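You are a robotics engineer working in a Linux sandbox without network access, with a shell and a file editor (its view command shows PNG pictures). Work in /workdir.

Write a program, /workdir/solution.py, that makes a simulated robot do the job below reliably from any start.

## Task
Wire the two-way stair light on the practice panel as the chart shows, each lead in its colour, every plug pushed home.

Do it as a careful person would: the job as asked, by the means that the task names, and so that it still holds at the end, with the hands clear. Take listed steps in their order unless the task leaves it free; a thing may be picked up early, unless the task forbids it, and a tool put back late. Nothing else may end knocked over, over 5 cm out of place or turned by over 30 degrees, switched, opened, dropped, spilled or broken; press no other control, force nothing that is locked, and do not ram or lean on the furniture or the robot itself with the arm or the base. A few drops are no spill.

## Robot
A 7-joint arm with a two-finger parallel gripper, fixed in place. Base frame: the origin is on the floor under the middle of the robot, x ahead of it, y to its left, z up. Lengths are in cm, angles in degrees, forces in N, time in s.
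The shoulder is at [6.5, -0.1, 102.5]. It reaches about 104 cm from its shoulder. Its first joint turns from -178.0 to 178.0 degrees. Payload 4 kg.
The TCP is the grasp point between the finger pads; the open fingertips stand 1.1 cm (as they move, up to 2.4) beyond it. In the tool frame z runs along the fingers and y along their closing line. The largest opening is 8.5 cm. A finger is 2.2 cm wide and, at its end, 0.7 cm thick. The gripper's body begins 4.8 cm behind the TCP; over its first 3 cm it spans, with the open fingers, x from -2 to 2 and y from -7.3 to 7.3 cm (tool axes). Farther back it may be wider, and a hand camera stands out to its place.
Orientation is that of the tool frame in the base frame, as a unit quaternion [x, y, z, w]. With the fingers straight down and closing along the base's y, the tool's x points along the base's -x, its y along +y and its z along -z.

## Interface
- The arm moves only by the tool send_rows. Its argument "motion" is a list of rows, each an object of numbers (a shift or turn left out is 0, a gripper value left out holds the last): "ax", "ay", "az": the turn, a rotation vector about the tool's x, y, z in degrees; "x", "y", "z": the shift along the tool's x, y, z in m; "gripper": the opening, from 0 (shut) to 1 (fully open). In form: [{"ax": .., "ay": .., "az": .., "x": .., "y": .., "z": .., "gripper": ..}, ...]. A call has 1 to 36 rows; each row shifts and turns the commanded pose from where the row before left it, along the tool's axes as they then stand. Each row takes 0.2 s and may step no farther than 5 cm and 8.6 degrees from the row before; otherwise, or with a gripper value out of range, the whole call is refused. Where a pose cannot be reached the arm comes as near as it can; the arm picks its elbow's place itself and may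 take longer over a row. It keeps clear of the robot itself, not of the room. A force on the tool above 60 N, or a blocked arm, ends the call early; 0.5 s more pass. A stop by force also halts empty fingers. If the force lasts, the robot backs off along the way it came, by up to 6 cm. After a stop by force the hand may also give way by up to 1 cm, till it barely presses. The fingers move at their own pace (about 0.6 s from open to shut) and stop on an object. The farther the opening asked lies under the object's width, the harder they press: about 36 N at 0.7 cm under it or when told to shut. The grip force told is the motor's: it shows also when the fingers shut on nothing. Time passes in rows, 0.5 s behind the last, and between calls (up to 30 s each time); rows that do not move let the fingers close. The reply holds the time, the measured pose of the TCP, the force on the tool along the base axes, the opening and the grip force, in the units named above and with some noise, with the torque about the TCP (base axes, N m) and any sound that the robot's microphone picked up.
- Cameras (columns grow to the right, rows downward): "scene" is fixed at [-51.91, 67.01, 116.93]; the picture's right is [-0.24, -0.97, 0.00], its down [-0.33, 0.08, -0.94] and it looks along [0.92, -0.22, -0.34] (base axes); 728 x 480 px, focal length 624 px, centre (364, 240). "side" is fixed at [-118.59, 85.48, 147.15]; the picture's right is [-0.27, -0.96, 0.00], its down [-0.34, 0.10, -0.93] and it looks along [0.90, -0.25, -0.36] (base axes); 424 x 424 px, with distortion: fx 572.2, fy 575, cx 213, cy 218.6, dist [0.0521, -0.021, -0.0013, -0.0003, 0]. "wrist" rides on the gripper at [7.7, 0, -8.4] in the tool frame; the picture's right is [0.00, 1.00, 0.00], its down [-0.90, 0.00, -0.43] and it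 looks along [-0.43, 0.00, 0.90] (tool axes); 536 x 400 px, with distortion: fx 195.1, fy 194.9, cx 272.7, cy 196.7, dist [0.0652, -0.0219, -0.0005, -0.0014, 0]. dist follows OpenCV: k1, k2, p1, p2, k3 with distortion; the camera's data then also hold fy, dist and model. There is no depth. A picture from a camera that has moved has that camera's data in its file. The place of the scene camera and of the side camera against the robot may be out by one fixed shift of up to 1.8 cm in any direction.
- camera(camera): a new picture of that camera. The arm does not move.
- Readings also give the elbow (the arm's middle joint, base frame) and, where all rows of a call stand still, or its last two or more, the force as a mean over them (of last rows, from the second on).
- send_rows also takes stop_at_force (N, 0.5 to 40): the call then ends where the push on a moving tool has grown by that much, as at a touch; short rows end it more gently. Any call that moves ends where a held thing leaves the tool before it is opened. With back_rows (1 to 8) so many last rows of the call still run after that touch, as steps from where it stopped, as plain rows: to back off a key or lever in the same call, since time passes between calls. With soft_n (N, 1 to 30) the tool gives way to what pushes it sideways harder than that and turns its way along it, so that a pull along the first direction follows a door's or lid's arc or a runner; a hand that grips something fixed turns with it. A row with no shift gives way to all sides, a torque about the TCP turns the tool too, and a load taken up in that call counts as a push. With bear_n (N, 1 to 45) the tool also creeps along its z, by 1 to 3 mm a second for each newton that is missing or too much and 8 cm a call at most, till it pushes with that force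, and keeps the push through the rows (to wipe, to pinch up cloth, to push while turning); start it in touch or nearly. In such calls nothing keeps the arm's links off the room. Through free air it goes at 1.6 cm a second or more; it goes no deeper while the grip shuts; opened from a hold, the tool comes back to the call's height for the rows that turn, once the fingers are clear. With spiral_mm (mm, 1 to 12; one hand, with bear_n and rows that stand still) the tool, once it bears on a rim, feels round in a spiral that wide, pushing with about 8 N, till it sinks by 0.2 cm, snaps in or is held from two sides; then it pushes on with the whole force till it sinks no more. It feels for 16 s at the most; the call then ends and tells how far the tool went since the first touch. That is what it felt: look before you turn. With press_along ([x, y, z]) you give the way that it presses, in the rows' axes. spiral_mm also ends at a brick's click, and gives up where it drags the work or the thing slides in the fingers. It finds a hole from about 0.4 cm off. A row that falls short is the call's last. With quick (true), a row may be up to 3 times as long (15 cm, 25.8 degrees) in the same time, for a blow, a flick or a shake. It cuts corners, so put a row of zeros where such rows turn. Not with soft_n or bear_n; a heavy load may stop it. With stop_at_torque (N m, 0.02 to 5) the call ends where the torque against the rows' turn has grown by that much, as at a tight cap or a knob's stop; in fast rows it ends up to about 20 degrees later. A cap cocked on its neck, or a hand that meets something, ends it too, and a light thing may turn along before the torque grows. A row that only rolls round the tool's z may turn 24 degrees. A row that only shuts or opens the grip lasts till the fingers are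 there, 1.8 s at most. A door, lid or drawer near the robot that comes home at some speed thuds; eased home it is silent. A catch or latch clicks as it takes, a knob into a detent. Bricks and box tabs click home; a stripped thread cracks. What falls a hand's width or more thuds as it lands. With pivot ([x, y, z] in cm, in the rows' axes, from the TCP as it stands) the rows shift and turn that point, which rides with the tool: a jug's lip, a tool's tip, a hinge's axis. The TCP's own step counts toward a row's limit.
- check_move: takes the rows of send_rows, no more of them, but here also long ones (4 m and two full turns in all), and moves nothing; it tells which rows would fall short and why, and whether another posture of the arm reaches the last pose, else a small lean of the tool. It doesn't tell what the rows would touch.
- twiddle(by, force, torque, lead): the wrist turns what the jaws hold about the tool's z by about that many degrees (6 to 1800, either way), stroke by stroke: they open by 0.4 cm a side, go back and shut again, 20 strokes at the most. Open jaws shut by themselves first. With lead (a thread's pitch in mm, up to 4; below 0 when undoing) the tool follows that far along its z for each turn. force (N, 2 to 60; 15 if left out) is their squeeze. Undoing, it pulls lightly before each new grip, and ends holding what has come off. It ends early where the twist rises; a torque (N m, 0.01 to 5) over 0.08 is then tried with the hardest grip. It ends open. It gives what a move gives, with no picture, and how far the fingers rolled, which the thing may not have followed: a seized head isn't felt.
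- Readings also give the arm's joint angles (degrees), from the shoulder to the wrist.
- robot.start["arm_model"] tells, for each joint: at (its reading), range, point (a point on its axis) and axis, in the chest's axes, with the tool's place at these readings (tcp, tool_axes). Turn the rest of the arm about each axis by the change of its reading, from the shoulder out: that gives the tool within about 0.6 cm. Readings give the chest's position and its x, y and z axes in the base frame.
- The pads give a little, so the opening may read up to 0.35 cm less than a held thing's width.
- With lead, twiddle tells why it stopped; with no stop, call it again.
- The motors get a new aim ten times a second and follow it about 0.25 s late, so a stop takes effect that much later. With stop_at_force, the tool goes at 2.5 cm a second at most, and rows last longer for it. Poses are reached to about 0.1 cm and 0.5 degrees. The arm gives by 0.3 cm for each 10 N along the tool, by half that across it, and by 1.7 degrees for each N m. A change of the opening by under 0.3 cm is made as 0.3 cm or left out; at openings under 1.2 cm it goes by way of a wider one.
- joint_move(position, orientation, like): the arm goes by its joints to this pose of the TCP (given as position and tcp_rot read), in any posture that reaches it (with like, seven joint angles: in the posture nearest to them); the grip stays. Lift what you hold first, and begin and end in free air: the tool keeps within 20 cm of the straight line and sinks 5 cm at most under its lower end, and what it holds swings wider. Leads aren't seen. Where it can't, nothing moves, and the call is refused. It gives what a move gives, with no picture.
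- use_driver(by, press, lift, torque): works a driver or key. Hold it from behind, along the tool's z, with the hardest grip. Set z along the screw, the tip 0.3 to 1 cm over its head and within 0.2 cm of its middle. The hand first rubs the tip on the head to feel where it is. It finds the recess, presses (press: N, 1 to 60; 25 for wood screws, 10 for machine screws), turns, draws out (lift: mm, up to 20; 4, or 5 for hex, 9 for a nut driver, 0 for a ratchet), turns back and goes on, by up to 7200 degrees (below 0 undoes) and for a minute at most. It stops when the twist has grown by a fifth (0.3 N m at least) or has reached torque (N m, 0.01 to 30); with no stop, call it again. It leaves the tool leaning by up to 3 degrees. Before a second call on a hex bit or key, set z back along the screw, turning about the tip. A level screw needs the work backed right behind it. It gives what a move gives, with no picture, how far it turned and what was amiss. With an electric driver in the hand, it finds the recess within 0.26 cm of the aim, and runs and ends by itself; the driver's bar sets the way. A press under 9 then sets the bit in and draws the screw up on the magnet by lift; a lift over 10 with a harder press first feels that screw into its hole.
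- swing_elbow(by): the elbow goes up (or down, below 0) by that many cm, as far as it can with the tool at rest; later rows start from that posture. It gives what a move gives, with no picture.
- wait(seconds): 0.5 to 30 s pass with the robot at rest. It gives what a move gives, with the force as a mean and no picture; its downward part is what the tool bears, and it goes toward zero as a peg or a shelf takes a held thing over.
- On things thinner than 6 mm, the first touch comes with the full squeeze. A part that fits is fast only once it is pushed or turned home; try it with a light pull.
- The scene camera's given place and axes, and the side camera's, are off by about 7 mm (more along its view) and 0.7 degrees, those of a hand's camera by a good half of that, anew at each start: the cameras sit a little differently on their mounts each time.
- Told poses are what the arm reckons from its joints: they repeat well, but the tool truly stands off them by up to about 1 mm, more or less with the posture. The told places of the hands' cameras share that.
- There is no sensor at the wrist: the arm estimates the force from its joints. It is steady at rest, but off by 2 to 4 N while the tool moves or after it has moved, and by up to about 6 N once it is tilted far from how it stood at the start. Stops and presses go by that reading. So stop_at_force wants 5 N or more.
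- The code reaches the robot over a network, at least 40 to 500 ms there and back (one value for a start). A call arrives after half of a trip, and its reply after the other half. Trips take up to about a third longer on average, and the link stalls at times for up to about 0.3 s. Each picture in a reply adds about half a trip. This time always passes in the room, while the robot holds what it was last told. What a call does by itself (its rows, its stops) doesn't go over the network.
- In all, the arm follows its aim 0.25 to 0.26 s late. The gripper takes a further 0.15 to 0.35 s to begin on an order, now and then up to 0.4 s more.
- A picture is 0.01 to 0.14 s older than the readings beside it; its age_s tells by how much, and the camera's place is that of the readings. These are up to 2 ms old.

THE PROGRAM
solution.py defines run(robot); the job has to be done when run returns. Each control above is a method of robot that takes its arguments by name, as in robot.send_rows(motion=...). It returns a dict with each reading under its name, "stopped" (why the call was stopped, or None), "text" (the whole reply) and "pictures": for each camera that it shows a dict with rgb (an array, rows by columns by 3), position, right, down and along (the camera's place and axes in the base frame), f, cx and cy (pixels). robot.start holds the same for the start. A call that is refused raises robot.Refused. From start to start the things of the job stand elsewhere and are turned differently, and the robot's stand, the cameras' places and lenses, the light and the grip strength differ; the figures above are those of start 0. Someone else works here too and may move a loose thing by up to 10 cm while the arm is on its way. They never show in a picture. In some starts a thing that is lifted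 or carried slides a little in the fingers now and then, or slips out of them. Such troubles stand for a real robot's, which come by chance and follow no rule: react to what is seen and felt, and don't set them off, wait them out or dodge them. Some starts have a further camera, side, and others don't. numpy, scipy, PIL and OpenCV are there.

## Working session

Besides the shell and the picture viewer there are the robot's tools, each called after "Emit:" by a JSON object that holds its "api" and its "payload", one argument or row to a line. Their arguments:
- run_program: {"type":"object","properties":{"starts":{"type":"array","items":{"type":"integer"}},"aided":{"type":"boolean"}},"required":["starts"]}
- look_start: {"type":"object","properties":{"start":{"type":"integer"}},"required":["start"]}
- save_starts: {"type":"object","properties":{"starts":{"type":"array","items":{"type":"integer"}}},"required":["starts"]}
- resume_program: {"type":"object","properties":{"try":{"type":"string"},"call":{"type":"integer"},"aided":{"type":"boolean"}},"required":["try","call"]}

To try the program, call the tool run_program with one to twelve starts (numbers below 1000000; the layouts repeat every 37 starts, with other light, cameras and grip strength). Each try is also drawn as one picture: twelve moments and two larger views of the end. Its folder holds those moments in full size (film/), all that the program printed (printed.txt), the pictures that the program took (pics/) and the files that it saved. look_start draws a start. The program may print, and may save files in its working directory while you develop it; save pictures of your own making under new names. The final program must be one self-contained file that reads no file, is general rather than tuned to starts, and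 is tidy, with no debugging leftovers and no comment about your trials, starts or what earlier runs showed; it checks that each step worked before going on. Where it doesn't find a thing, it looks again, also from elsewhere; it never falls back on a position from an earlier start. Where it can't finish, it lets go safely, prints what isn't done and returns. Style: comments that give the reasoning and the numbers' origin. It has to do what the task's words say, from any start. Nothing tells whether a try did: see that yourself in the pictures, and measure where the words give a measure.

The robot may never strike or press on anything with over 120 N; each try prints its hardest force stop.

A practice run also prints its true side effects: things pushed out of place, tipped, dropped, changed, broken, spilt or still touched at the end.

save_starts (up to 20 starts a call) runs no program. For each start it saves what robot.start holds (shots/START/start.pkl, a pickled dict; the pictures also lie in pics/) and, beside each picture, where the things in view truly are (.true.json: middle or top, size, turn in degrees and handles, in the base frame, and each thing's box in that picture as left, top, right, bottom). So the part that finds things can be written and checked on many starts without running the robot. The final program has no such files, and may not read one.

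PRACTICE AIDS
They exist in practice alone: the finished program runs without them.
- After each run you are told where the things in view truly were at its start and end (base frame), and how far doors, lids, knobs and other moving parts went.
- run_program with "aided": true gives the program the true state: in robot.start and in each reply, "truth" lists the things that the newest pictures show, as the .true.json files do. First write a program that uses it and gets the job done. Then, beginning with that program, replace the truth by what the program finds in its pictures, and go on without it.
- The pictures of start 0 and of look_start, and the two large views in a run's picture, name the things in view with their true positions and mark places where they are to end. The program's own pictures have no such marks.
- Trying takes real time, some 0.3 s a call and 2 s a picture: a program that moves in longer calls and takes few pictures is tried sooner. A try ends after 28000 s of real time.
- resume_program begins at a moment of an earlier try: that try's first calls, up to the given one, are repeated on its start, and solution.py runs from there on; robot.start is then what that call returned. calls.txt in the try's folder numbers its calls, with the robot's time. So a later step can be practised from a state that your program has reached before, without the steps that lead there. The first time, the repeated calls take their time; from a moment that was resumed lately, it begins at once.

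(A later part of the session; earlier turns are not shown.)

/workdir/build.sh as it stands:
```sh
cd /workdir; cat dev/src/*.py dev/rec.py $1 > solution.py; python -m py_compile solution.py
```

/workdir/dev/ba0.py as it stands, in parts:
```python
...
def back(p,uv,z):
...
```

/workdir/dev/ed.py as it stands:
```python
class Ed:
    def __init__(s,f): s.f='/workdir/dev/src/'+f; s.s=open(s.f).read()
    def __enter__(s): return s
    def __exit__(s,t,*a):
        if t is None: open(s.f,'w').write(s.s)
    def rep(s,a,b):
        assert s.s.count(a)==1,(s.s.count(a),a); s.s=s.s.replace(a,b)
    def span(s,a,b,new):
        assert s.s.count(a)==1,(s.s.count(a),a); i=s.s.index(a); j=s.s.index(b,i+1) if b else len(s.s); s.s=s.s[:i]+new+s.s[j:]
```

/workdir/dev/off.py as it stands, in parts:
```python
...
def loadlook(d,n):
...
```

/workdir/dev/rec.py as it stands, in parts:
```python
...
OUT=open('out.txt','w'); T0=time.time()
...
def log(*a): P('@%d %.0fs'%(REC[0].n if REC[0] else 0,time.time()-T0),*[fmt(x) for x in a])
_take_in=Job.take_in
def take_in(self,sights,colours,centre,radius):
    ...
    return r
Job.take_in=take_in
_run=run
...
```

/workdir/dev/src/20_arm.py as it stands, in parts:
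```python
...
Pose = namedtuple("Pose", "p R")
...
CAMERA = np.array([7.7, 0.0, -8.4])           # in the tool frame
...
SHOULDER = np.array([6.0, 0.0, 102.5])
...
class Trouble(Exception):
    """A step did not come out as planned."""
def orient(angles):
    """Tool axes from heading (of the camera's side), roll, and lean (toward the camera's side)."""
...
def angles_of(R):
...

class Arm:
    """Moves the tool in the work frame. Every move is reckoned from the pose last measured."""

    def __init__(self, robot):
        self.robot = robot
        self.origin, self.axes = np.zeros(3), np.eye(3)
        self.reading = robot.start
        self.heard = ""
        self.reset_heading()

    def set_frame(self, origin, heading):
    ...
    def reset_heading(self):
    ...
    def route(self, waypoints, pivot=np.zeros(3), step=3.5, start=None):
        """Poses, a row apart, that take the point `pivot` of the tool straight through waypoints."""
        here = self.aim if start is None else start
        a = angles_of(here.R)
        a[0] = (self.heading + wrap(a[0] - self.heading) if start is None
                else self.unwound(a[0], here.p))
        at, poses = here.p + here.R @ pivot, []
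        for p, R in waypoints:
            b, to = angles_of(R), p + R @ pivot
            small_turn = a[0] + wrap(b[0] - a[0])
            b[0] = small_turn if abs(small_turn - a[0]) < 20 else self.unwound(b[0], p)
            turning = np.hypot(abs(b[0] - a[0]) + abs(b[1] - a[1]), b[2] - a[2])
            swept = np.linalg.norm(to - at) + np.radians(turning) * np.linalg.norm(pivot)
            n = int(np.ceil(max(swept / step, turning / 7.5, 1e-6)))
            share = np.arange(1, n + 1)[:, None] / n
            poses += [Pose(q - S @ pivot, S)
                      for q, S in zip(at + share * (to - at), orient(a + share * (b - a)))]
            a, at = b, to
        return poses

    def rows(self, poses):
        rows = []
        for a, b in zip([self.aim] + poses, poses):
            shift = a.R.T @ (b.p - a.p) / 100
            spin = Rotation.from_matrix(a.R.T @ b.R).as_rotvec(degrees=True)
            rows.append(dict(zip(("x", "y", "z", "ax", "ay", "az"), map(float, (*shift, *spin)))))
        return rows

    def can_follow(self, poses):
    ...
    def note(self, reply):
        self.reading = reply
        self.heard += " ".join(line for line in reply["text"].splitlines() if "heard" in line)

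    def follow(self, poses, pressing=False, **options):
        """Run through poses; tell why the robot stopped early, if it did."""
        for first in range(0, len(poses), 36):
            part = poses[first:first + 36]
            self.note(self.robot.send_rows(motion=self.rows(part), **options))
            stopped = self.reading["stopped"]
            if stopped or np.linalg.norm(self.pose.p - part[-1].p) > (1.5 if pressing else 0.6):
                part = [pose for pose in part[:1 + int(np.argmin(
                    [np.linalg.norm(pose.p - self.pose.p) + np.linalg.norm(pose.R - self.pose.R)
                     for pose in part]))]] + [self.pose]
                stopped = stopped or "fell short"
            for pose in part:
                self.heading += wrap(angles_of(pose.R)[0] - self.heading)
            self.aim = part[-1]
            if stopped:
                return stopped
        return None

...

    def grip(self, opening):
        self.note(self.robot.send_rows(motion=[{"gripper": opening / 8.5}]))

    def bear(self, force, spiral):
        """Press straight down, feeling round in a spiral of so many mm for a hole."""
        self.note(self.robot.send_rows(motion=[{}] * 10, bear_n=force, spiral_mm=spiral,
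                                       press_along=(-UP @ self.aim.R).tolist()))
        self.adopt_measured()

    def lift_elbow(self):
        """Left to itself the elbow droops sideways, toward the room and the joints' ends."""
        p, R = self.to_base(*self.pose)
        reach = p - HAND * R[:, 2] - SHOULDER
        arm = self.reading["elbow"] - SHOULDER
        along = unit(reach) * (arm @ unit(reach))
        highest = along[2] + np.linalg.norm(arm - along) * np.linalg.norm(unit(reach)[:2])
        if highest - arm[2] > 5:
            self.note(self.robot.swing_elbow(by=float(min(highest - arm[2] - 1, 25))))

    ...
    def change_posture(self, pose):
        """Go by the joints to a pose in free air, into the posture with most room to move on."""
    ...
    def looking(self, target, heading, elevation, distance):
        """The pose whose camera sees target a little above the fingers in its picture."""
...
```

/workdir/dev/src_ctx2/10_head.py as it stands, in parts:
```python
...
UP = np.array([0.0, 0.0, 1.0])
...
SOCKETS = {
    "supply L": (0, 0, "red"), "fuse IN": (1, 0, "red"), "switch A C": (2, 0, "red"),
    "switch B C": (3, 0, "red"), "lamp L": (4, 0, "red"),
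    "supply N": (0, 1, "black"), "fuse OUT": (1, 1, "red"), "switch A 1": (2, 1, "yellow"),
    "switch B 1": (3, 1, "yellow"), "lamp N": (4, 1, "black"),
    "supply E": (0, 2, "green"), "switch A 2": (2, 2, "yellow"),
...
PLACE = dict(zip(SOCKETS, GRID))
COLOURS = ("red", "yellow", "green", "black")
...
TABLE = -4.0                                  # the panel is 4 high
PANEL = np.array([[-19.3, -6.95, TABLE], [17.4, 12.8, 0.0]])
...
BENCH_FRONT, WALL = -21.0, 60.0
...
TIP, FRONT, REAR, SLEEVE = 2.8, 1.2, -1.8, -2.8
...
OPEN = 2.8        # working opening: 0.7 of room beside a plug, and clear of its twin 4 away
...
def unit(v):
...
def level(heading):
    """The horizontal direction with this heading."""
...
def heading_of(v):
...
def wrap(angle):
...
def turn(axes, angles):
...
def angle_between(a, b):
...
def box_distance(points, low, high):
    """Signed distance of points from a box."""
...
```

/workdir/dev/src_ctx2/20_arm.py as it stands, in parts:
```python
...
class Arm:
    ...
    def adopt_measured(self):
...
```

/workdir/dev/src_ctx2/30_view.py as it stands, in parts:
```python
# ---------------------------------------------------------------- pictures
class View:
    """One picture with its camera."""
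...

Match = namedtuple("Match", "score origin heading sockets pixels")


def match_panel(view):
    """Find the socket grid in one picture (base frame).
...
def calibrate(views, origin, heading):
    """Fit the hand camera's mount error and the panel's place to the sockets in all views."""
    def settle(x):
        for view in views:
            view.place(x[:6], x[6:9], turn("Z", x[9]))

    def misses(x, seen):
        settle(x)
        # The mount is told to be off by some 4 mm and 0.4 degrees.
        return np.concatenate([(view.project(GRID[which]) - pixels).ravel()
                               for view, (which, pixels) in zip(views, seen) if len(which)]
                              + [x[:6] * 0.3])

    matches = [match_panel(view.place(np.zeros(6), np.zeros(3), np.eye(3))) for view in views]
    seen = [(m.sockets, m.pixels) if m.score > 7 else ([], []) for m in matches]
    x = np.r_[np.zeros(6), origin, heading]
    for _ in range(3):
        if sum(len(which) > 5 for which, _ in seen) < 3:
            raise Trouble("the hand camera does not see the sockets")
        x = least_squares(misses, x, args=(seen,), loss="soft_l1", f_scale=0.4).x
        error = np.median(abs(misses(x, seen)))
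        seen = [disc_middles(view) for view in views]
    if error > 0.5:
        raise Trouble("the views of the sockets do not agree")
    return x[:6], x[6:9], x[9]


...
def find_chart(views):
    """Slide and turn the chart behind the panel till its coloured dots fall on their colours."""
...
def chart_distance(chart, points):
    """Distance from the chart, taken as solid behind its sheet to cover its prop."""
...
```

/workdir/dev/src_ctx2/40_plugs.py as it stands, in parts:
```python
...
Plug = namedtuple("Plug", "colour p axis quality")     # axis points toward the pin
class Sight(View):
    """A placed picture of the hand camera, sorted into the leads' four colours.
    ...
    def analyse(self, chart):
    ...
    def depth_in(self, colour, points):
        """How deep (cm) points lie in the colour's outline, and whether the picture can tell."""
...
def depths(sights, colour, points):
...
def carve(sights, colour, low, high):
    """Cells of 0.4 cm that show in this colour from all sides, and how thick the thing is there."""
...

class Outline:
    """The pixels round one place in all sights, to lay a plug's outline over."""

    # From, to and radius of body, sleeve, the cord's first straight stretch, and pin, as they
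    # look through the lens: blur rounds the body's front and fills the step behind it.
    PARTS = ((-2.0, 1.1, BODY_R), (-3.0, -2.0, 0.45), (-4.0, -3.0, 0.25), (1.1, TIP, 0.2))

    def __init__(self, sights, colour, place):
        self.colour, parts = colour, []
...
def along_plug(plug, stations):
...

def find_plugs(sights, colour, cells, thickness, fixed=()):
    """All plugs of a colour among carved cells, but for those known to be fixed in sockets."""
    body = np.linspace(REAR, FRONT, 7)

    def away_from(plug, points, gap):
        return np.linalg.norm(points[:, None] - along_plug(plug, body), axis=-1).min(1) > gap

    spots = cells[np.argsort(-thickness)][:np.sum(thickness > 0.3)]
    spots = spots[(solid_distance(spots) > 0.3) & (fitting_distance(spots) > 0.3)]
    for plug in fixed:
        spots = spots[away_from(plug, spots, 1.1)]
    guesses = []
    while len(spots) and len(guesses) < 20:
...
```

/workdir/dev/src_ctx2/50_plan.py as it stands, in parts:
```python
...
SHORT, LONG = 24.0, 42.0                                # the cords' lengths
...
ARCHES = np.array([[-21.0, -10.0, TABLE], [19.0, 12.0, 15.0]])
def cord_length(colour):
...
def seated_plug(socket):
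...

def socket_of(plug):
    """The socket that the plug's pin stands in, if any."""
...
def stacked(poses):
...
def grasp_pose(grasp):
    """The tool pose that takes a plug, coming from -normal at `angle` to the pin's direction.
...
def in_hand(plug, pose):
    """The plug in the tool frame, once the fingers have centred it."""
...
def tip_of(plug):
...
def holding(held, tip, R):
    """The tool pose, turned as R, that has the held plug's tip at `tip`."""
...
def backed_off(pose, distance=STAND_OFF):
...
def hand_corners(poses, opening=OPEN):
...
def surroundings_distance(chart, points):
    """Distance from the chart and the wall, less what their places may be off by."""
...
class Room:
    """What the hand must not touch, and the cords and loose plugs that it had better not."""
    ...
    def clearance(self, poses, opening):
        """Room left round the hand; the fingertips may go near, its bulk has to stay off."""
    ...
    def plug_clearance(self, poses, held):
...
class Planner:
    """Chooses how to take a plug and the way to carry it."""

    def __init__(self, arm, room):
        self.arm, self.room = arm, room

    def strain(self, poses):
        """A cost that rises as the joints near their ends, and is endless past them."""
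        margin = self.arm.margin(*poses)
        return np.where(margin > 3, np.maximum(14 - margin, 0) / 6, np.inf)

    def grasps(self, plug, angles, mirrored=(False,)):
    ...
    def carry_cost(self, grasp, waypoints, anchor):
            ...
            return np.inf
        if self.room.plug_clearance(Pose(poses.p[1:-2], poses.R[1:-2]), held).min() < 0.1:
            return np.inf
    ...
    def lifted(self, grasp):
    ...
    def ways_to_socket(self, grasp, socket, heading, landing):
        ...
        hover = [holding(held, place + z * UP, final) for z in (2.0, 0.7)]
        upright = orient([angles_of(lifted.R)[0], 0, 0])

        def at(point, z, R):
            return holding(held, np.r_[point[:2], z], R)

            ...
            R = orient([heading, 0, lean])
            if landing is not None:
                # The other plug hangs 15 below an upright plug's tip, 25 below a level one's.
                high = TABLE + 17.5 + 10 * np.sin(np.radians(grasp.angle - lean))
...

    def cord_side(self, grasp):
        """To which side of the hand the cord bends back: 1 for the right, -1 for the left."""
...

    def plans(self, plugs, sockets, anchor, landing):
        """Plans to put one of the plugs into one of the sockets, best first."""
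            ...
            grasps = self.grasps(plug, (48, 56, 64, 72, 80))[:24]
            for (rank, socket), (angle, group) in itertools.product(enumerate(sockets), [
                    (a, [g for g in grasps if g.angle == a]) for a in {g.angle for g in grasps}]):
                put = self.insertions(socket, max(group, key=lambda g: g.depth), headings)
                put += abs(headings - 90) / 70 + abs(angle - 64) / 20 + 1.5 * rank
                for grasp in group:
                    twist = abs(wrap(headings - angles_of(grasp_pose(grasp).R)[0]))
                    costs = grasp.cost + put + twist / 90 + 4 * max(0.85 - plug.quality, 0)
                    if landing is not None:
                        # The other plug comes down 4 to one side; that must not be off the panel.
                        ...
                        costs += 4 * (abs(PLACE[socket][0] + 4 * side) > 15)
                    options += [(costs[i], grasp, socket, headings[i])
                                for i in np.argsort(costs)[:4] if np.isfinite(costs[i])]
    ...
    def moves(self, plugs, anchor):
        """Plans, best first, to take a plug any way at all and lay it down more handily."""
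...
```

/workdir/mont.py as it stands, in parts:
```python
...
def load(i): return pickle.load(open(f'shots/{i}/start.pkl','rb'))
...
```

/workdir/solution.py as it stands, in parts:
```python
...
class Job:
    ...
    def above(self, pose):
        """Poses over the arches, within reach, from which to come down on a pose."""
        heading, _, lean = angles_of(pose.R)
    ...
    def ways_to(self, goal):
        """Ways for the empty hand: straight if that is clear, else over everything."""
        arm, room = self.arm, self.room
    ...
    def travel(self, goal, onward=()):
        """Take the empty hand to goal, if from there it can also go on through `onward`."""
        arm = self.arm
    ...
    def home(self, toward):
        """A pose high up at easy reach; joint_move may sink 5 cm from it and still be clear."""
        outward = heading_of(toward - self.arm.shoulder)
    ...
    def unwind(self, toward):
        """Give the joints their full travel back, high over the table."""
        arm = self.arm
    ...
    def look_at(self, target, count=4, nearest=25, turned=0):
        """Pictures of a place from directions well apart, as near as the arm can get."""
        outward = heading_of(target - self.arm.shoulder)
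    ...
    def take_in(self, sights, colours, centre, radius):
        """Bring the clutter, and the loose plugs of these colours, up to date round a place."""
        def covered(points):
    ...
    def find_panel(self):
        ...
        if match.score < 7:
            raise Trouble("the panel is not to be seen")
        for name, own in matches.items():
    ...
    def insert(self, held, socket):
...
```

```bash
cd /workdir/dev; python - <<'E'
from ed import Ed
with Ed('20_arm.py') as e:
    e.rep("here = self.aim if start is None else start","here = self.pose if start is None else start")
    e.rep("zip([self.aim] + poses, poses)","zip([self.pose] + poses, poses)")
    e.span("    def follow(self","    def grip(",'''    def follow(self, poses, **options):
        """Run through poses; tell why the robot stopped early, if it did."""
        for first in range(0, len(poses), 36):
            part = poses[first:first + 36]
            self.note(self.robot.send_rows(motion=self.rows(part), **options))
            last = nearest(part, self.pose)
            for pose in part[:last] + [self.pose]:
                self.heading += wrap(angles_of(pose.R)[0] - self.heading)
            if self.reading["stopped"]:
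                return self.reading["stopped"]
            if np.linalg.norm(self.pose.p - part[-1].p) > 0.8:
                return "it fell short"
        return None

    def move(self, waypoints, pivot=np.zeros(3), step=3.5):
        stopped = self.follow(self.route(waypoints, pivot, step))
        if stopped:
            raise Trouble("the arm was stopped: " + stopped)

    def shifted(self, shift):
        return Pose(self.pose.p + shift, self.pose.R)

    def lean(self, shift):
        """Shift the arm's aim slowly; against something firm that changes only the force."""
        self.follow(self.route([self.shifted(shift)], step=0.2))

''')
    e.span("    def bear(self","    def lift_elbow",'''    def bear(self, force, spiral):
        """Press straight down, feeling round in a spiral of so many mm for a hole."""
        self.note(self.robot.send_rows(motion=[{}] * 10, bear_n=force, spiral_mm=spiral,
                                       press_along=(-UP @ self.pose.R).tolist()))

''')
    e.rep("        self.adopt_measured()\n        return not","        self.reset_heading()\n        return not")
    e.rep("class Arm:",'''def nearest(poses, pose):
    """The index of the pose that is most like this one."""
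    return int(np.argmin([np.linalg.norm(other.p - pose.p) + np.linalg.norm(other.R - pose.R)
                          for other in poses]))


class Arm:''')
with Ed('50_plan.py') as e:
    e.rep('''    def __init__(self, arm, room):
        self.arm, self.room = arm, room

    def strain(self, poses):
        """A cost that rises as the joints near their ends, and is endless past them."""
        margin = self.arm.margin(*poses)
        return np.where(margin > 3, np.maximum(14 - margin, 0) / 6, np.inf)
''','''    def __init__(self, arm, room, mishaps):
        self.arm, self.room, self.mishaps = arm, room, mishaps

    def strain(self, poses):
        """A cost for poses near the joints' ends, and for those where something went wrong."""
        margin = self.arm.margin(*poses)
        cost = np.where(margin > 3, np.maximum(14 - margin, 0) / 6, np.inf)
        for mishap in self.mishaps:
            turned = np.linalg.norm(poses.R - mishap.R, axis=(1, 2))       # 0.5 is 20 degrees
            cost += 3 * np.exp(-(turned / 0.5) ** 2 - np.sum((poses.p - mishap.p) ** 2, 1) / 4)
        return cost
''')
    e.span("    def cord_side(","    def plans(","")
    e.rep('''        upright = orient([angles_of(lifted.R)[0], 0, 0])
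''','''        upright = orient([angles_of(lifted.R)[0], 0, 0])
        if socket_of(grasp.plug) == socket and landing is None:
            yield [lifted, *hover]
''')
    e.rep("for (rank, socket), (angle, group) in itertools.product(enumerate(sockets), [","for socket, (angle, group) in itertools.product(sockets, [")
    e.rep("put += abs(headings - 90) / 70 + abs(angle - 64) / 20 + 1.5 * rank\n","""put += abs(headings - 90) / 70 + abs(angle - 64) / 20
                put += np.linalg.norm(PLACE[socket] - plug.p) / 15
                # The other plug comes down some 4 to one side; beside the panel it is hard to get.
                put += 8 * (landing is not None and abs(PLACE[socket][0]) > 10)
""")
    e.span("                    if landing is not None:\n                        # The other plug comes","                    options +=","")
E
cat > src/60_job.py <<'E'
# ---------------------------------------------------------------- getting about and looking
TABLE_AREAS = [np.array([x, y, TABLE]) for x, y in ((-34, -2), (0, -12), (32, -2))]


def log(*args):
    pass


class Scout:
    """Moves the empty hand, looks, and keeps what is known of the bench."""

    def __init__(self, robot):
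        self.robot, self.arm = robot, Arm(robot)
        self.mount, self.chart = np.zeros(6), None
        self.seated = []                                      # sockets whose plugs are home
        self.loose = {colour: [] for colour in COLOURS}       # loose plugs as last seen
        self.cords = {}                                       # cells of each colour in the last look
        self.clutter = np.zeros((0, 5))

    @property
    def room(self):
        return Room(self.chart, self.seated, self.clutter)

    def headroom(self, poses):
        corners = hand_corners(poses).reshape(len(poses.p), -1, 3)
        return np.minimum(np.minimum(box_distance(corners, *ARCHES), corners[..., 2] - 4),
                          surroundings_distance(self.chart, corners) - 2).min(1)

    def raised(self, pose, height=ARCHES[1, 2] + 1):
        lowest = hand_corners(stacked([pose]))[..., 2].min()
        return Pose(pose.p + max(height - lowest, 0) * UP, pose.R)

    def above(self, pose):
        """Poses over the arches, within reach, from which to come down on a pose."""
        heading, _, lean = angles_of(pose.R)
        inward = unit((self.arm.shoulder - pose.p) * [1, 1, 0])
        eased = orient([heading, 0, np.clip(lean, 5, 25)])
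        options = [self.raised(Pose(pose.p + shift * inward, R))
                   for shift in (0, 5, 10, 16, -6) for R in (pose.R, eased)]
        return [option for option in options if self.arm.margin(*option)[0] > 3][:2]

    def home(self, toward):
        """A pose high up at easy reach; joint_move may sink 5 cm from it and still be clear."""
        outward = heading_of(toward - self.arm.shoulder)
        place = np.r_[(self.arm.shoulder + 44 * level(outward))[:2], ARCHES[1, 2] + 9]
        return Pose(place, orient([outward, 0, 0]))

    def ways_to(self, goal):
        """Ways for the empty hand: straight if that is clear, else over everything."""
        arm, room = self.arm, self.room
        ways = [[goal]] if self.headroom(stacked(arm.route([goal]))).min() > 0 else []
        ends = list(itertools.product(self.above(arm.pose), self.above(goal)))
        ways += [[up, down, goal] for up, down in ends]
        ways += [[up, self.home((up.p + down.p) / 2), down, goal] for up, down in ends]
        for way in ways:
            poses = stacked(arm.route(way, step=4.5))
            if (arm.margin(*poses)[1:].min(initial=9) > 0
                    and room.clearance(poses, OPEN)[1:].min(initial=9) > 0.1):
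                yield way

    def travel(self, goal, onward=()):
        """Take the empty hand to goal, if from there it can also go on through `onward`."""
        arm = self.arm
        if self.headroom(stacked([arm.pose]))[0] > 0:
            arm.lift_elbow()
        for afresh in (arm.wound_up, True):
            if afresh and not self.unwind(goal.p):
                return False
            for way in itertools.islice(self.ways_to(goal), 3):
                route = arm.route(way, step=4.5)
                if arm.can_follow(route + list(onward)):
                    if not arm.follow(route):
                        return True
                    log("travel stopped", arm.reading["stopped"])
                    break
            if afresh or not self.above(goal):
                return False

    def unwind(self, toward):
        """Give the joints their full travel back, high over the table."""
        arm = self.arm
        for up in self.above(arm.pose)[:1]:
            arm.follow(arm.route([up]))
        arm.follow(arm.route([self.raised(arm.pose, ARCHES[1, 2] + 6)]))
        return arm.change_posture(self.home(toward))

    def picture(self):
        return Sight(self.robot.camera(camera="wrist")["pictures"]["wrist"])

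    def placed(self, sight):
        return sight.place(self.mount, self.arm.origin, self.arm.axes).analyse(self.chart)

    def look_at(self, target, count=4, closest=25, turned=0):
        """Pictures of a place from directions well apart, as near as the arm can get."""
        outward = heading_of(target - self.arm.shoulder)
        options = list(itertools.product(np.arange(-105, 106, 15) + outward + turned,
                                         (45, 57, 70, 85), closest + np.array([0, 4, 9, 15])))
        poses = stacked([self.arm.looking(target, *option) for option in options])
        eyes = poses.p + poses.R @ CAMERA
        directions = unit(eyes - target)
        lines = target + 0.7 * UP + directions[:, None] * np.arange(2, 9)[:, None]
        usable = ((self.arm.margin(*poses) > 8) & (self.headroom(poses) > 0)
                  & (box_distance(lines, *PANEL).min(1) > 0))
        merit = np.array([-1.3 * distance - 0.06 * abs(heading - outward - turned)
                          for heading, _, distance in options])
        apart, sights = np.full(len(options), 50.0), []
        for _ in range(count + 4):
            if len(sights) == count or not usable.any():
                break
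            way = np.linalg.norm(poses.p - self.arm.pose.p, axis=1)
            i = np.where(usable, merit + apart - 0.1 * way, -np.inf).argmax()
            usable &= angle_between(directions, directions[i]) > 12
            if self.travel(Pose(poses.p[i], poses.R[i])):
                sights.append(self.picture())
                apart = np.minimum(apart, angle_between(directions, directions[i]))
        return sights

    def take_in(self, sights, colours, centre, radius):
        """Bring the clutter, and the loose plugs of these colours, up to date round a place."""
        def within(points):
            return np.linalg.norm((points - centre)[:, :2], axis=1) < radius

        def covered(points):
            seen = [sight.depth_in("red", points)[1] for sight in sights]
            return (np.sum(seen, 0) >= 2) & within(points)

        low, high = np.r_[centre[:2] - radius, TABLE + 0.4], np.r_[centre[:2] + radius, 19]
        clutter = [self.clutter[~covered(self.clutter[:, :3])]] if len(self.clutter) else []
        found = []
        for colour in COLOURS:
            cells, thickness, views = carve(sights, colour, low, high)
            keep = (within(cells) & (cells[:, 1] > BENCH_FRONT - 3)
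                    & (chart_distance(self.chart, cells) > 1))
            cells, thickness, views = cells[keep], thickness[keep], views[keep]
            self.cords[colour] = cells[views >= 2]
            clutter.append(lumps(cells, thickness, views, colour))
            if colour in colours:
                fixed = [seated_plug(socket) for socket in self.seated] + found
                low_down = cells[:, 2] < 9
                plugs = find_plugs(sights, colour, cells[low_down], thickness[low_down], fixed)
                self.loose[colour] = plugs + [plug for plug in self.loose[colour]
                                              if not covered(plug.p[None])[0]]
                found += plugs
        self.clutter = np.concatenate(clutter)
        return found

    def survey(self, colour, target, turned):
        sights = [self.placed(sight) for sight in self.look_at(target, turned=turned)]
        return sights, self.take_in(sights, [colour], target, 26) if len(sights) > 1 else []

    def sight_panel(self):
        """The panel's rough place, from the first pictures or else by looking round."""
        views = [View(picture) for picture in self.robot.start["pictures"].values()]
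        matches = [match_panel(view) for view in views]
        for heading in (0, 45, -45, 90, -90):
            if max(match.score for match in matches) >= FOUND:
                break
            # No farther out and no lower than the hand stands at the start.
            place = SHOULDER + 40 * level(heading) + 10 * UP
            self.arm.change_posture(Pose(place, orient([heading, 0, 25])))
            views.append(self.picture())
            matches.append(match_panel(views[-1]))
        best = max(matches, key=lambda match: match.score)
        if best.score < FOUND:
            raise Trouble("the panel is not to be seen")
        for view, match in zip(views, matches):
            match = match if match.score >= FOUND else best
            view.place(np.zeros(6), match.origin, turn("Z", match.heading))
        self.arm.set_frame(best.origin, best.heading)
        self.chart = find_chart(views)
        return best

    def map_bench(self):
        """Find the panel, measure it from close by, and find the leads round it."""
        rough = self.sight_panel()
        self.arm.grip(OPEN)
        self.unwind(np.zeros(3))
        sights = []
        for turned in (0, 7, -5):
            sights += self.look_at(np.array([-1.0, -2.0, 0.0]), 4, 30, turned)
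            for area in TABLE_AREAS[::2]:
                sights += self.look_at(area, 3, 32, turned)
            fit = calibrate(sights, rough.origin, rough.heading)
            if fit is not None:
                break
        else:
            raise Trouble("the hand camera's views of the sockets do not agree")
        self.mount, origin, heading = fit
        self.arm.set_frame(origin, heading)
        sights = [sight.place(self.mount, origin, self.arm.axes) for sight in sights[-10:]]
        self.chart = find_chart(sights)
        self.take_in([self.placed(sight) for sight in sights], COLOURS, np.zeros(3), 58)

    def inspect(self):
        """Look the panel over, and strike off the sockets that have lost their plugs."""
        sights = [self.placed(sight) for sight in self.look_at(np.array([0.0, 0.0, 2.0]), 5, 27)]
        self.take_in(sights, [], np.zeros(3), 26)
        self.seated = [socket for socket in self.seated if not missing(sights, seated_plug(socket))]
        log("inspected", len(self.seated))


E
cat > src/70_wire.py <<'E'
# ---------------------------------------------------------------- the job
# The chart's connections, from the back row to the front: the hand comes from the front, so it
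# never has to reach over a finished lead.
CONNECTIONS = [("fuse IN", "supply L"), ("switch B C", "lamp L"), ("switch A C", "fuse OUT"),
               ("switch A 1", "switch B 1"), ("switch A 2", "switch B 2"),
               ("supply N", "lamp N"), ("lamp E", "supply E")]
# Where (y) to set a short lead's second plug down, between the panel and the bench's edge.
LANDINGS = (-12.0, -15.0, -9.0)


class Lead:
    """What is known of the lead that is being wired."""

    def __init__(self, sockets):
        self.sockets, self.colour = sockets, SOCKETS[sockets[0]][2]
        self.short = cord_length(self.colour) == SHORT
        self.place = None                     # where the plug to be taken next should be
        self.others = []                      # the plugs of other leads of its colour
        self.landings = itertools.cycle(LANDINGS)


class Job(Scout):
    def __init__(self, robot):
        super().__init__(robot)
        self.mishaps = []                     # poses where something went wrong

    @property
    def planner(self):
        return Planner(self.arm, self.room, self.mishaps)

    # ------------------------------------------------------------ handling a plug
    def approach(self, plans):
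        """Go to the stand-off of the first plan that the arm can follow to its end."""
        for plan in itertools.islice(plans, 6):
            start = grasp_pose(plan.grasp)
            held = in_hand(plan.grasp.plug, start)
            onward = [start] + self.arm.route(plan.waypoints, tip_of(held), start=start)
            log("plan", plan)
            if self.travel(backed_off(start), onward):
                return plan
        return None

    def take(self, grasp, sights):
        """Look once more, close the fingers on the plug, and tell how it sits in them."""
        arm, plug = self.arm, grasp.plug
        close = self.placed(self.picture())
        depth, known = close.depth_in(plug.colour, along_plug(plug, np.linspace(-1.2, 0.6, 5)))
        if known.sum() > 1 and np.median(depth[known]) < 0.1:
            raise Trouble("the plug has been moved")
        if not socket_of(plug):
            outline = Outline(sights + [close], plug.colour, plug.p)
            plug = Plug(plug.colour, *outline.settle(plug.p, plug.axis), plug.quality)
            log("refit", plug.p - grasp.plug.p, angle_between(plug.axis, grasp.plug.axis))
        pose = grasp_pose(grasp._replace(plug=plug))
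        arm.move([backed_off(pose, 1.5)], step=2.5)
        arm.follow(arm.route([pose], step=0.5), stop_at_force=10)
        arm.grip(0)
        log("gripped", arm.opening, arm.pose.p - pose.p)
        if not 1.0 < arm.opening < 1.6:
            raise Trouble("the fingers did not close on the plug alone")
        return in_hand(plug, arm.pose)

    def depth_of(self, held):
        """How far the held plug's tip is below the panel's top."""
        return -(self.arm.pose.p + self.arm.pose.R @ tip_of(held))[2]

    def find_hole(self, held, socket):
        """Lower the pin into the socket; if it meets the rim, feel round for the hole.

        The fingers centre the plug, so if it has slid, then toward the hand or away from it.
        """
        arm, R = self.arm, self.arm.pose.R
        for offset in (0, 0.7, -0.7, 1.3, -1.3):
            spot = PLACE[socket] + offset * level(angles_of(R)[0])
            if offset:
                arm.move([arm.shifted((self.depth_of(held) + 1) * UP), holding(held, spot + UP, R)])
            arm.follow(arm.route([holding(held, spot - 0.9 * UP, R)], step=0.15), stop_at_force=8)
            log("lowered", self.depth_of(held), arm.force)
            if self.depth_of(held) > 0.7:
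                return
            arm.bear(10, 7)
            log("spiral", arm.pose.p + arm.pose.R @ tip_of(held) - PLACE[socket], arm.reading["stopped"])
            if self.depth_of(held) > 0.5 or "sank" in (arm.reading["stopped"] or ""):
                return
        raise Trouble("the pin does not find the hole")

    def push_home(self, held, idle_force):
        """Press straight down, harder each time, until the plug snaps in.

        Arm and pads together give 0.04 cm per newton along the tool and 0.06 across it. The
        sideways force is kept at nothing, because it would jam the pin.
        """
        arm = self.arm
        start = arm.pose
        give = 0.06 * np.eye(3) - 0.02 * np.outer(start.R[:, 2], start.R[:, 2])
        aim = start.p
        for force in (14, 21, 27, 33, 39, 45, 50, 50):
            # Home is 1.6 deep; well past that, the fingers are sliding down the plug.
            if "snap" in arm.heard or self.depth_of(held) > 2.3:
                break
            shift = give @ (arm.force - idle_force - force * UP)
            arm.lean(shift)
            log("pushed", arm.force - idle_force, self.depth_of(held), arm.heard)
            if arm.reading["stopped"]:
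                return
            aim = aim + shift
        arm.lean(arm.pose.p - aim)

    def carry_out(self, plan, sights):
        """Take the plug where the plan says. If that fails on the way, put it back."""
        arm, socket, waypoints = self.arm, plan.socket, plan.waypoints
        held = self.take(plan.grasp, sights)
        if socket is not None:
            # Stand the plug upright over the socket as it truly sits in the fingers.
            R = orient([angles_of(waypoints[-1].R)[0], 0, angle_between(held.axis, UP)])
            waypoints = waypoints[:-2] + [holding(held, PLACE[socket] + z * UP, R)
                                          for z in (2.0, 0.7)]
        route = [arm.shifted(0.3 * UP)] + arm.route(waypoints, tip_of(held), 2.5)
        try:
            self.carry(route[1:])
            if socket is not None:
                idle_force, snaps = arm.force, arm.heard.count("snap")
                self.find_hole(held, socket)
                self.push_home(held, idle_force)
        except Trouble:
            self.mishaps.append(arm.pose)
            if arm.opening > 1.0 and "left the tool" not in (arm.reading["stopped"] or ""):
                arm.follow(arm.route(route[nearest(route, arm.pose)::-1]))
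            raise
        return held

    def carry(self, route):
        stopped = self.arm.follow(route)
        if stopped or self.arm.opening < 1.0:
            raise Trouble(f"the plug did not arrive: {stopped or 'it slipped out'}")

    def let_go(self):
        self.arm.grip(OPEN)
        self.arm.follow(self.arm.route([backed_off(self.arm.pose)], step=2.0))

    # ------------------------------------------------------------ wiring a lead
    def free(self, lead):
        return [socket for socket in lead.sockets if socket not in self.seated]

    def anchor(self, lead):
        """The lead's plug that is home already, if there is one."""
        return next((seated_plug(s) for s in lead.sockets if s in self.seated), None)

    def handiest(self, lead):
        """Where the best loose plug to begin the lead with was last seen."""
        planner, middle = self.planner, np.mean([PLACE[socket] for socket in lead.sockets], 0)

        def bother(plug):
            grasps = planner.grasps(plug, (56, 72)) or [
                grasp._replace(cost=grasp.cost + 2) for grasp in planner.grasps(plug, (90, 120))]
            return ((grasps[0].cost if grasps else 9) + np.linalg.norm(plug.p - middle) / 4
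                    + 25 * max(0.8 - plug.quality, 0))

        plugs = self.loose[lead.colour]
        return min(plugs, key=bother).p if plugs else None

    def far_end(self, lead, plugs, fussy):
        """Which of the plugs hangs on the cord that comes out of the lead's seated plug.

        Those that lie as they did before the lead was lifted belong to other leads. Among the
        rest it is the one with a way along the cord of about the cord's length.
        """
        length, sleeve = cord_length(lead.colour), along_plug(self.anchor(lead), SLEEVE)
        plugs = [plug for plug in plugs
                 if np.linalg.norm(along_plug(plug, SLEEVE) - sleeve) < length + 1
                 and not any(np.linalg.norm(plug.p - old.p) < 1.0 and plug.axis @ old.axis > 0.9
                             for old in lead.others)]
        if not plugs:
            return []
        doubt = np.array([40 * max(0.85 - plug.quality, 0) for plug in plugs])
        if lead.others:
            ways = ways_along(self.cords[lead.colour], sleeve,
                              [along_plug(plug, SLEEVE) for plug in plugs])
            log("ways", ways)
            doubt += abs(ways - 0.9 * length)
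        return [plugs[doubt.argmin()]] if doubt.min() < (16 if fussy else np.inf) else []

    def seek(self, lead, turned):
        """Look for the lead's next plug where it should be, then all round; give the sights too."""
        anchor = self.anchor(lead)
        near = [] if anchor is None else [anchor.p + [x, y, 0] for x, y in ((0, -8), (-8, 2), (8, 2))]
        places = [self.handiest(lead) if lead.place is None else lead.place]
        for count, place in enumerate(places + near + TABLE_AREAS):
            for _ in range(3 if place is not None else 0):
                sights, plugs = self.survey(lead.colour, place, turned + 7 * (count % 2))
                log("found", self.free(lead), place, plugs)
                for socket in self.free(lead):
                    if socket in map(socket_of, plugs):
                        return sights, [standing_plug(socket)]
                if anchor is not None:
                    plugs = self.far_end(lead, plugs, count < 2)
                close = [plug for plug in plugs if np.linalg.norm(plug.p - place) < 10]
                if close:
                    return sights, close
                if not plugs:
                    break
                place = max(plugs, key=lambda plug: plug.quality).p
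        raise Trouble(f"no {lead.colour} plug is to be seen")

    def choose(self, lead, plugs):
        """Settle on a plan for one of the plugs and go to its stand-off."""
        anchor, standing = self.anchor(lead), socket_of(plugs[0])
        if standing in lead.sockets:
            return self.approach(self.planner.plans(plugs, [standing], anchor, None))
        landing = next(lead.landings) if lead.short and anchor is None else None
        plan = (self.approach(self.planner.plans(plugs, self.free(lead), anchor, landing))
                or self.approach(self.planner.moves(plugs, anchor)))
        if plan is None and anchor is not None:
            # The loose end lies where the fingers cannot get at it: begin the lead anew.
            self.seated.remove(socket_of(anchor))
            plan = self.approach(self.planner.plans([anchor], lead.sockets, None, next(lead.landings)))
            if plan is None:
                self.seated.append(socket_of(anchor))
        return plan

    def note_others(self, lead, taken):
        """Before a lead is first lifted, set apart the plugs of its colour that are not on it."""
        plugs = [plug for plug in self.loose[lead.colour]
                 if plug.quality > 0.7 and np.linalg.norm(plug.p - taken.p) > 1]
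        if plugs:
            ways = ways_along(self.cords[lead.colour], along_plug(taken, -7.0),
                              [along_plug(plug, -7.0) for plug in plugs])
            plugs.pop(int(np.argmin(ways + [np.linalg.norm(plug.p - taken.p) for plug in plugs])))
        lead.others = plugs

    def advance(self, lead, turned):
        """Bring one plug of the lead into its socket, or else to a better place."""
        arm = self.arm
        sights, plugs = self.seek(lead, turned)
        lead.place = plugs[0].p
        plan = self.choose(lead, plugs)
        if plan is None:
            raise Trouble("there is no way to take the plug")
        taken, first = plan.grasp.plug, self.anchor(lead) is None
        if first and not socket_of(taken):
            self.note_others(lead, taken)
        lead.place, arm.heard = taken.p, ""
        try:
            held = self.carry_out(plan, sights)
            lead.place = arm.pose.p + arm.pose.R @ held.p
        except Trouble:
            self.mishaps.append(arm.pose)
            lead.place = arm.pose.p * [1, 1, 0]
            raise
        finally:
            self.let_go()
        self.loose[lead.colour] = list(lead.others)
        if plan.socket is not None:
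            if "snap" not in arm.heard:
                raise Trouble("the plug did not snap home")
            self.seated.append(plan.socket)
            lead.place = PLACE[plan.socket] + [0, -5.5, 0] if lead.short else taken.p

    def wire(self, sockets):
        lead = Lead(sockets)
        for attempt in range(14):
            if not self.free(lead):
                return
            try:
                self.advance(lead, 5 * (attempt % 3 - 1))
            except (Trouble, self.robot.Refused) as trouble:
                log("trouble", trouble)
                print(" to ".join(sockets) + ":", trouble)
        if self.free(lead):
            raise Trouble("giving up on " + " to ".join(sockets))


def run(robot):
    job = Job(robot)
    try:
        job.map_bench()
        for _ in range(3):
            for sockets in CONNECTIONS:
                job.wire(sockets)
            job.inspect()
            if len(job.seated) == len(SOCKETS):
                break
    except (Trouble, robot.Refused) as trouble:
        print(trouble)
    if job.chart is not None:
        job.unwind(np.zeros(3))
    empty = [socket for socket in SOCKETS if socket not in job.seated]
    print("Not wired: " + ", ".join(empty) if empty else "All 14 plugs are home.")
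E
python - <<'E'
import sys; sys.path.insert(0,'/workdir/dev')
from ed import Ed
with Ed('30_view.py') as e:
    e.rep('''Match = namedtuple("Match", "score origin heading sockets pixels")
''','''Match = namedtuple("Match", "score origin heading sockets pixels")
FOUND = 7         # a match counts from this many of the 12 coloured sockets on
''')
    e.rep("if m.score > 7 else","if m.score >= FOUND else")
    e.rep('''            raise Trouble("the hand camera does not see the sockets")''',"            return None")
    e.rep('''    if error > 0.5:
        raise Trouble("the views of the sockets do not agree")
    return x[:6], x[6:9], x[9]''','''    return (x[:6], x[6:9], x[9]) if error < 0.5 else None''')
    e.rep('''to the sockets in all views."""''','''to the sockets in all views.

    Gives None if too few views show them, or if they disagree by over half a pixel.
    """''')
with Ed('40_plugs.py') as e:
    e.rep('''class Outline:''','''def lumps(cells, thickness, views, colour):
    """Carved cells, merged into lumps of 0.8 cm: x, y, z, weight and the colour's number."""
    # Two views alone leave ghosts where their rays cross; those count for less.
    weight = np.where(thickness > 0.3, 0.06, 0.03) * np.interp(views, [0, 2, 3], [0.2, 0.25, 1])
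    lump = np.unique(np.floor(cells / 0.8), axis=0, return_inverse=True)[1].ravel()
    total = np.bincount(lump, weight)
    middles = np.array([np.bincount(lump, weight * c) for c in cells.T]).T / total[:, None]
    return np.c_[middles, total, np.full(len(total), COLOURS.index(colour))][total > 0.02]


def ways_along(cord, start, ends):
    """The lengths of the ways through a cord's cells from one point to others; 99 for none."""
    nodes = cKDTree(np.concatenate([[start], ends, np.unique(np.round(cord / 0.6), axis=0) * 0.6]))
    graph = nodes.sparse_distance_matrix(nodes, 4.0, output_type="coo_matrix")
    graph.data += 4 * np.maximum(graph.data - 1.1, 0)         # gaps in the cord cost extra
    return np.minimum(dijkstra(graph, indices=0)[1:1 + len(ends)], 99)


class Outline:''')
    e.rep('''def find_plugs(''','''def missing(sights, plug):
    """Whether two sights or more, and no fewer than see it, look straight through a plug."""
    depth, known = depths(sights, plug.colour, along_plug(plug, np.linspace(-1.5, 0.3, 7)))
    seen, through = (np.sum(known & test, 1) > 3 for test in (depth > 0.15, depth < 0))
    return through.sum() >= max(2, seen.sum())


def find_plugs(''')
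with Ed('50_plan.py') as e:
    e.rep('''def socket_of(plug):''','''def standing_plug(socket):
    """A plug that rests on the socket's catch, 0.45 short of home."""
    return seated_plug(socket)._replace(p=seated_plug(socket).p + 0.45 * UP)


def socket_of(plug):''')
E
sed -i 's/^_take_in=Job.take_in/_take_in=Scout.take_in/; s/^Job.take_in=take_in/Scout.take_in=take_in/' rec.py
cat > t8.py <<'E'
from off import *
import os,re
for run in sys.argv[1:]:
  for f in sorted(glob.glob(f'/workdir/runs/{run}/look*.pkl'))[1::3]:
    n=int(re.findall(r'look(\d+)',f)[0]); job,vs,L=loadlook(run,n)
    if np.linalg.norm(L['centre'][:2])>16: continue
    print(run,n,len(job.seated),''.join(('S' if s in job.seated else '.')+('-' if missing(vs,seated_plug(s)) else '+')+' ' for s in SOCKETS))
E
python t8.py 009_start9 009_start20
```

```text
009_start9 182 3 S+ S+ .- S+ .- .- .- .- .- .- .- .- .+ .+ 
009_start9 334 5 S+ S+ S+ S+ S+ .- .- .- .- .- .- .- .- .- 
009_start9 413 7 S+ S+ S+ S+ S+ .- S+ S+ .+ .- .- .- .- .- 
009_start9 476 8 S+ S+ S+ S+ S+ .- S+ S+ S+ .- .- .- .- .- 
009_start9 575 9 S+ S+ S+ S+ S+ .- S+ S+ S+ .- .- .- S+ .- 
009_start9 617 9 S+ S+ S+ S+ S+ .- S+ S+ S+ .- .- .- S+ .- 
009_start9 796 10 S+ S+ S+ S+ S+ S+ S+ S+ S+ .+ .- .- S+ .- 
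009_start20 263 2 S+ .- .- S+ .- .- .- .- .- .- .- .- .- .- 
009_start20 320 2 S+ .- .- S+ .- .- .- .- .- .+ .- .- .+ .+ 
009_start20 398 2 S+ .- .- S+ .- .- .- .- .- .+ .- .+ .+ .+ 
009_start20 540 2 S+ .- .- S+ .- .+ .- .- .- .- .+ .- .+ .- 
009_start20 584 2 S+ .- .- S+ .- .- .- .- .- .- .- .- .- .- 
```

```bash
cd /workdir/dev; cat > t9.py <<'E'
from off import *
import re
for run in sys.argv[1:]:
  last=None
  for f in sorted(glob.glob(f'/workdir/runs/{run}/look*.pkl'))[1:]:
    n=int(re.findall(r'look(\d+)',f)[0]); L=pickle.load(open(f,'rb'))
    half=[s for c in CONNECTIONS for s in c if s in L['seated'] and not all(t in L['seated'] for t in c) and SOCKETS[s][2] in L['colours']]
    if not half or half[0]==last: continue
    last=half[0]
    job,vs,L=loadlook(run,n); col=SOCKETS[half[0]][2]
    pl=job.take_in(vs,[col],L['centre'],26)
    if not pl: print(run,n,'none'); continue
    w=ways_along(job.cords[col],along_plug(seated_plug(half[0]),SLEEVE),[along_plug(p,SLEEVE) for p in pl])
    print(run,n,half[0],' | '.join('%s q%.2f w%.0f'%(p.p.round(0),p.quality,x) for p,x in zip(pl,w)))
E
python t9.py 010_start6 010_start14 010_start20 009_start9 009_start14 009_start20 009_start5
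```

```text
010_start6 260 fuse IN [-2. -5.  1.] q0.87 w31 | [-8.  2.  1.] q0.88 w7 | [-16. -10.  -2.] q0.91 w41
010_start6 564 switch A 1 [  3. -10.  -2.] q0.94 w13 | [ -7. -13.  -3.] q0.85 w99 | [ -6. -17.  -3.] q0.84 w99
010_start14 87 supply L [-37. -13.  -3.] q0.92 w99 | [-22.  -6.  -1.] q0.85 w27 | [-33. -14.  -3.] q0.92 w99
010_start14 161 switch A 1 [  2. -10.  -1.] q0.93 w22 | [ -9. -14.  -3.] q0.83 w99 | [ -9. -10.  -3.] q0.83 w99
010_start14 257 switch A 2 [ -1. -10.  -2.] q0.95 w7
010_start20 160 fuse IN [ -7. -10.  -1.] q0.97 w21
010_start20 234 switch A 1 [-4. -2.  1.] q0.86 w12 | [ -8. -12.  -3.] q0.89 w99 | [ -9. -15.  -3.] q0.87 w99
010_start20 519 switch A 2 [-2. -8. -2.] q0.89 w20Traceback (most recent call last):
  File "/workdir/dev/t9.py", line 11, in <module>
    pl=job.take_in(vs,[col],L['centre'],26)
  File "/workdir/dev/src/60_job.py", line 144, in take_in
    self.clutter = np.concatenate(clutter)
                   ~~~~~~~~~~~~~~^^^^^^^^^
ValueError: all the input array dimensions except for the concatenation axis must match exactly, but along dimension 1, the array at index 0 has size 4 and the array at index 1 has size 5
```

```bash
cd /workdir/dev; python - <<'E'
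from ed import Ed
with Ed('50_plan.py') as e:
    e.rep("self.room.plug_clearance(Pose(poses.p[1:-2], poses.R[1:-2]), held).min() < 0.1","self.room.plug_clearance(poses, held)[1:-2].min(initial=1) < 0.1")
with Ed('70_wire.py') as e:
    e.rep('''        self.others = []                      # the plugs of other leads of its colour
''','''        self.standing = None                  # the socket that it stands in without being home
        self.others = []                      # the plugs of other leads of its colour
        self.attempts = 0
''')
    e.rep('''        self.mishaps = []                     # poses where something went wrong
''','''        self.mishaps = []                     # poses where something went wrong
        self.leads = [Lead(sockets) for sockets in CONNECTIONS]
''')
    e.rep("idle_force, snaps = arm.force, arm.heard.count(\"snap\")","idle_force = arm.force")
    e.span("    def far_end(","    def choose(",'''    def far_end(self, lead, plugs, fussy):
        """Which of the plugs hangs on the cord that comes out of the lead's seated plug.

        Those that lie as they did before the lead was lifted belong to other leads. Among the
        rest it is the one with an unbroken way along the cord.
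        """
        length, sleeve = cord_length(lead.colour), along_plug(self.anchor(lead), SLEEVE)
        plugs = [plug for plug in plugs
                 if np.linalg.norm(along_plug(plug, SLEEVE) - sleeve) < length + 1
                 and not any(np.linalg.norm(plug.p - old.p) < 1.0 and plug.axis @ old.axis > 0.9
                             for old in lead.others)]
        if not plugs:
            return []
        ends = [along_plug(plug, SLEEVE) for plug in plugs]
        gaps = np.maximum(ways_along(self.cords[lead.colour], sleeve, ends) - length, 0)
        log("gaps", gaps)
        best = np.argmin(gaps / 4 - [40 * min(plug.quality, 0.85) for plug in plugs])
        return [] if fussy and lead.others and gaps[best] > 25 else [plugs[best]]

    def seek(self, lead):
        """Look for the lead's next plug where it should be, then all round; give the sights too.

        The first round passes over doubtful plugs: shadows can look like black ones.
        """
        anchor = self.anchor(lead)
        places = [self.handiest(lead) if lead.place is None else lead.place]
        if anchor is not None:
            places += [anchor.p + [x, y, 0] for x, y in ((0, -9), (-9, 2), (9, 2))]
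        places = [place for place in places + TABLE_AREAS if place is not None]
        for count, place in enumerate(2 * places):
            fussy = count < len(places)
            for _ in range(3):
                sights, plugs = self.survey(lead.colour, place, 5 * ((lead.attempts + count) % 3 - 1))
                log("found", self.free(lead), place, plugs)
                for socket in self.free(lead):
                    plug = standing_plug(socket)
                    if socket in map(socket_of, plugs) or (
                            socket == lead.standing and not missing(sights, plug)):
                        return sights, [plug]
                plugs = [plug for plug in plugs if plug.quality > 0.7 or not fussy]
                if anchor is not None:
                    plugs = self.far_end(lead, plugs, fussy)
                close = [plug for plug in plugs if np.linalg.norm(plug.p - place) < 10]
                if close:
                    return sights, close
                if not plugs:
                    break
                place = max(plugs, key=lambda plug: plug.quality).p
        lead.attempts += 4
        raise Trouble(f"no {lead.colour} plug is to be seen")

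''')
    e.span("    def note_others(",None,'''    def set_apart(self, lead, taken):
        """Before a lead is first lifted, note the plugs of its colour that are not on it."""
        plugs = [plug for plug in self.loose[lead.colour]
                 if plug.quality > 0.7 and np.linalg.norm(plug.p - taken.p) > 1]
        if plugs:
            ways = ways_along(self.cords[lead.colour], along_plug(taken, SLEEVE),
                              [along_plug(plug, SLEEVE) for plug in plugs])
            # A gap in the cord as seen leaves the nearest plug as the likeliest.
            doubts = np.minimum(ways, 40) / 4 + [np.linalg.norm(plug.p - taken.p) for plug in plugs]
            if doubts.min() < 22:
                del plugs[doubts.argmin()]
        lead.others = plugs

    def advance(self, lead):
        """Bring one plug of the lead into its socket, or else to a better place."""
        arm = self.arm
        sights, plugs = self.seek(lead)
        lead.place, lead.standing = plugs[0].p, None
        plan = self.choose(lead, plugs)
        if plan is None:
            raise Trouble("there is no way to take the plug")
        taken, stood_in = plan.grasp.plug, socket_of(plan.grasp.plug)
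        if self.anchor(lead) is None and not stood_in:
            self.set_apart(lead, taken)
        self.loose[lead.colour] = list(lead.others)
        self.heed_pops()
        try:
            held = self.carry_out(plan, sights)
            lead.place = arm.pose.p + arm.pose.R @ held.p
            if plan.socket is not None and "snap" not in arm.heard:
                lead.standing = plan.socket
                raise Trouble("the plug did not snap home")
        except Trouble:
            self.mishaps.append(arm.pose)
            lead.place = arm.pose.p * [1, 1, 0]
            raise
        finally:
            if stood_in:
                arm.heard = arm.heard.replace("pop", "", 1)
            self.let_go()
        if plan.socket is not None:
            self.seated.append(plan.socket)
            lead.place = PLACE[plan.socket] + [0, -5.5, 0] if lead.short else taken.p

    def heed_pops(self):
        """Forget what has been heard, but for a pop: that is a seated plug coming out."""
        self.popped |= "pop" in self.arm.heard
        self.arm.heard = ""

    def wire(self):
        """Work on the first unfinished lead, until a last look shows every plug in its socket."""
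        checked = False
        while True:
            self.heed_pops()
            lead = next((lead for lead in self.leads if self.free(lead)), None)
            if self.popped or (lead is None and not checked):
                self.inspect()
                self.popped, checked = False, True
                continue
            if lead is None or lead.attempts >= 16:
                return
            lead.attempts, checked = lead.attempts + 1, False
            try:
                self.advance(lead)
            except (Trouble, self.robot.Refused) as trouble:
                log("trouble", trouble)
                print(" to ".join(lead.sockets) + ":", trouble)


def run(robot):
    job = Job(robot)
    try:
        job.map_bench()
        job.wire()
        job.unwind(np.zeros(3))
    except (Trouble, robot.Refused) as trouble:
        print(trouble)
    empty = [socket for socket in SOCKETS if socket not in job.seated]
    print("Not wired: " + ", ".join(empty) if empty else "All 14 plugs are home.")
''')
    e.rep('''        self.leads = [Lead(sockets) for sockets in CONNECTIONS]
''','''        self.leads = [Lead(sockets) for sockets in CONNECTIONS]
        self.popped = False
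''')
with Ed('20_arm.py') as e:
    e.rep('''        self.heard += " ".join(line for line in reply["text"].splitlines() if "heard" in line)''','''        self.heard += "".join(line for line in reply["text"].splitlines() if "heard" in line)''')
E
cd ..; sh build.sh; python -m pyflakes solution.py 2>/dev/null | head; grep -n "\.aim\|adopt_measured" solution.py
```

```text
(no output)
```

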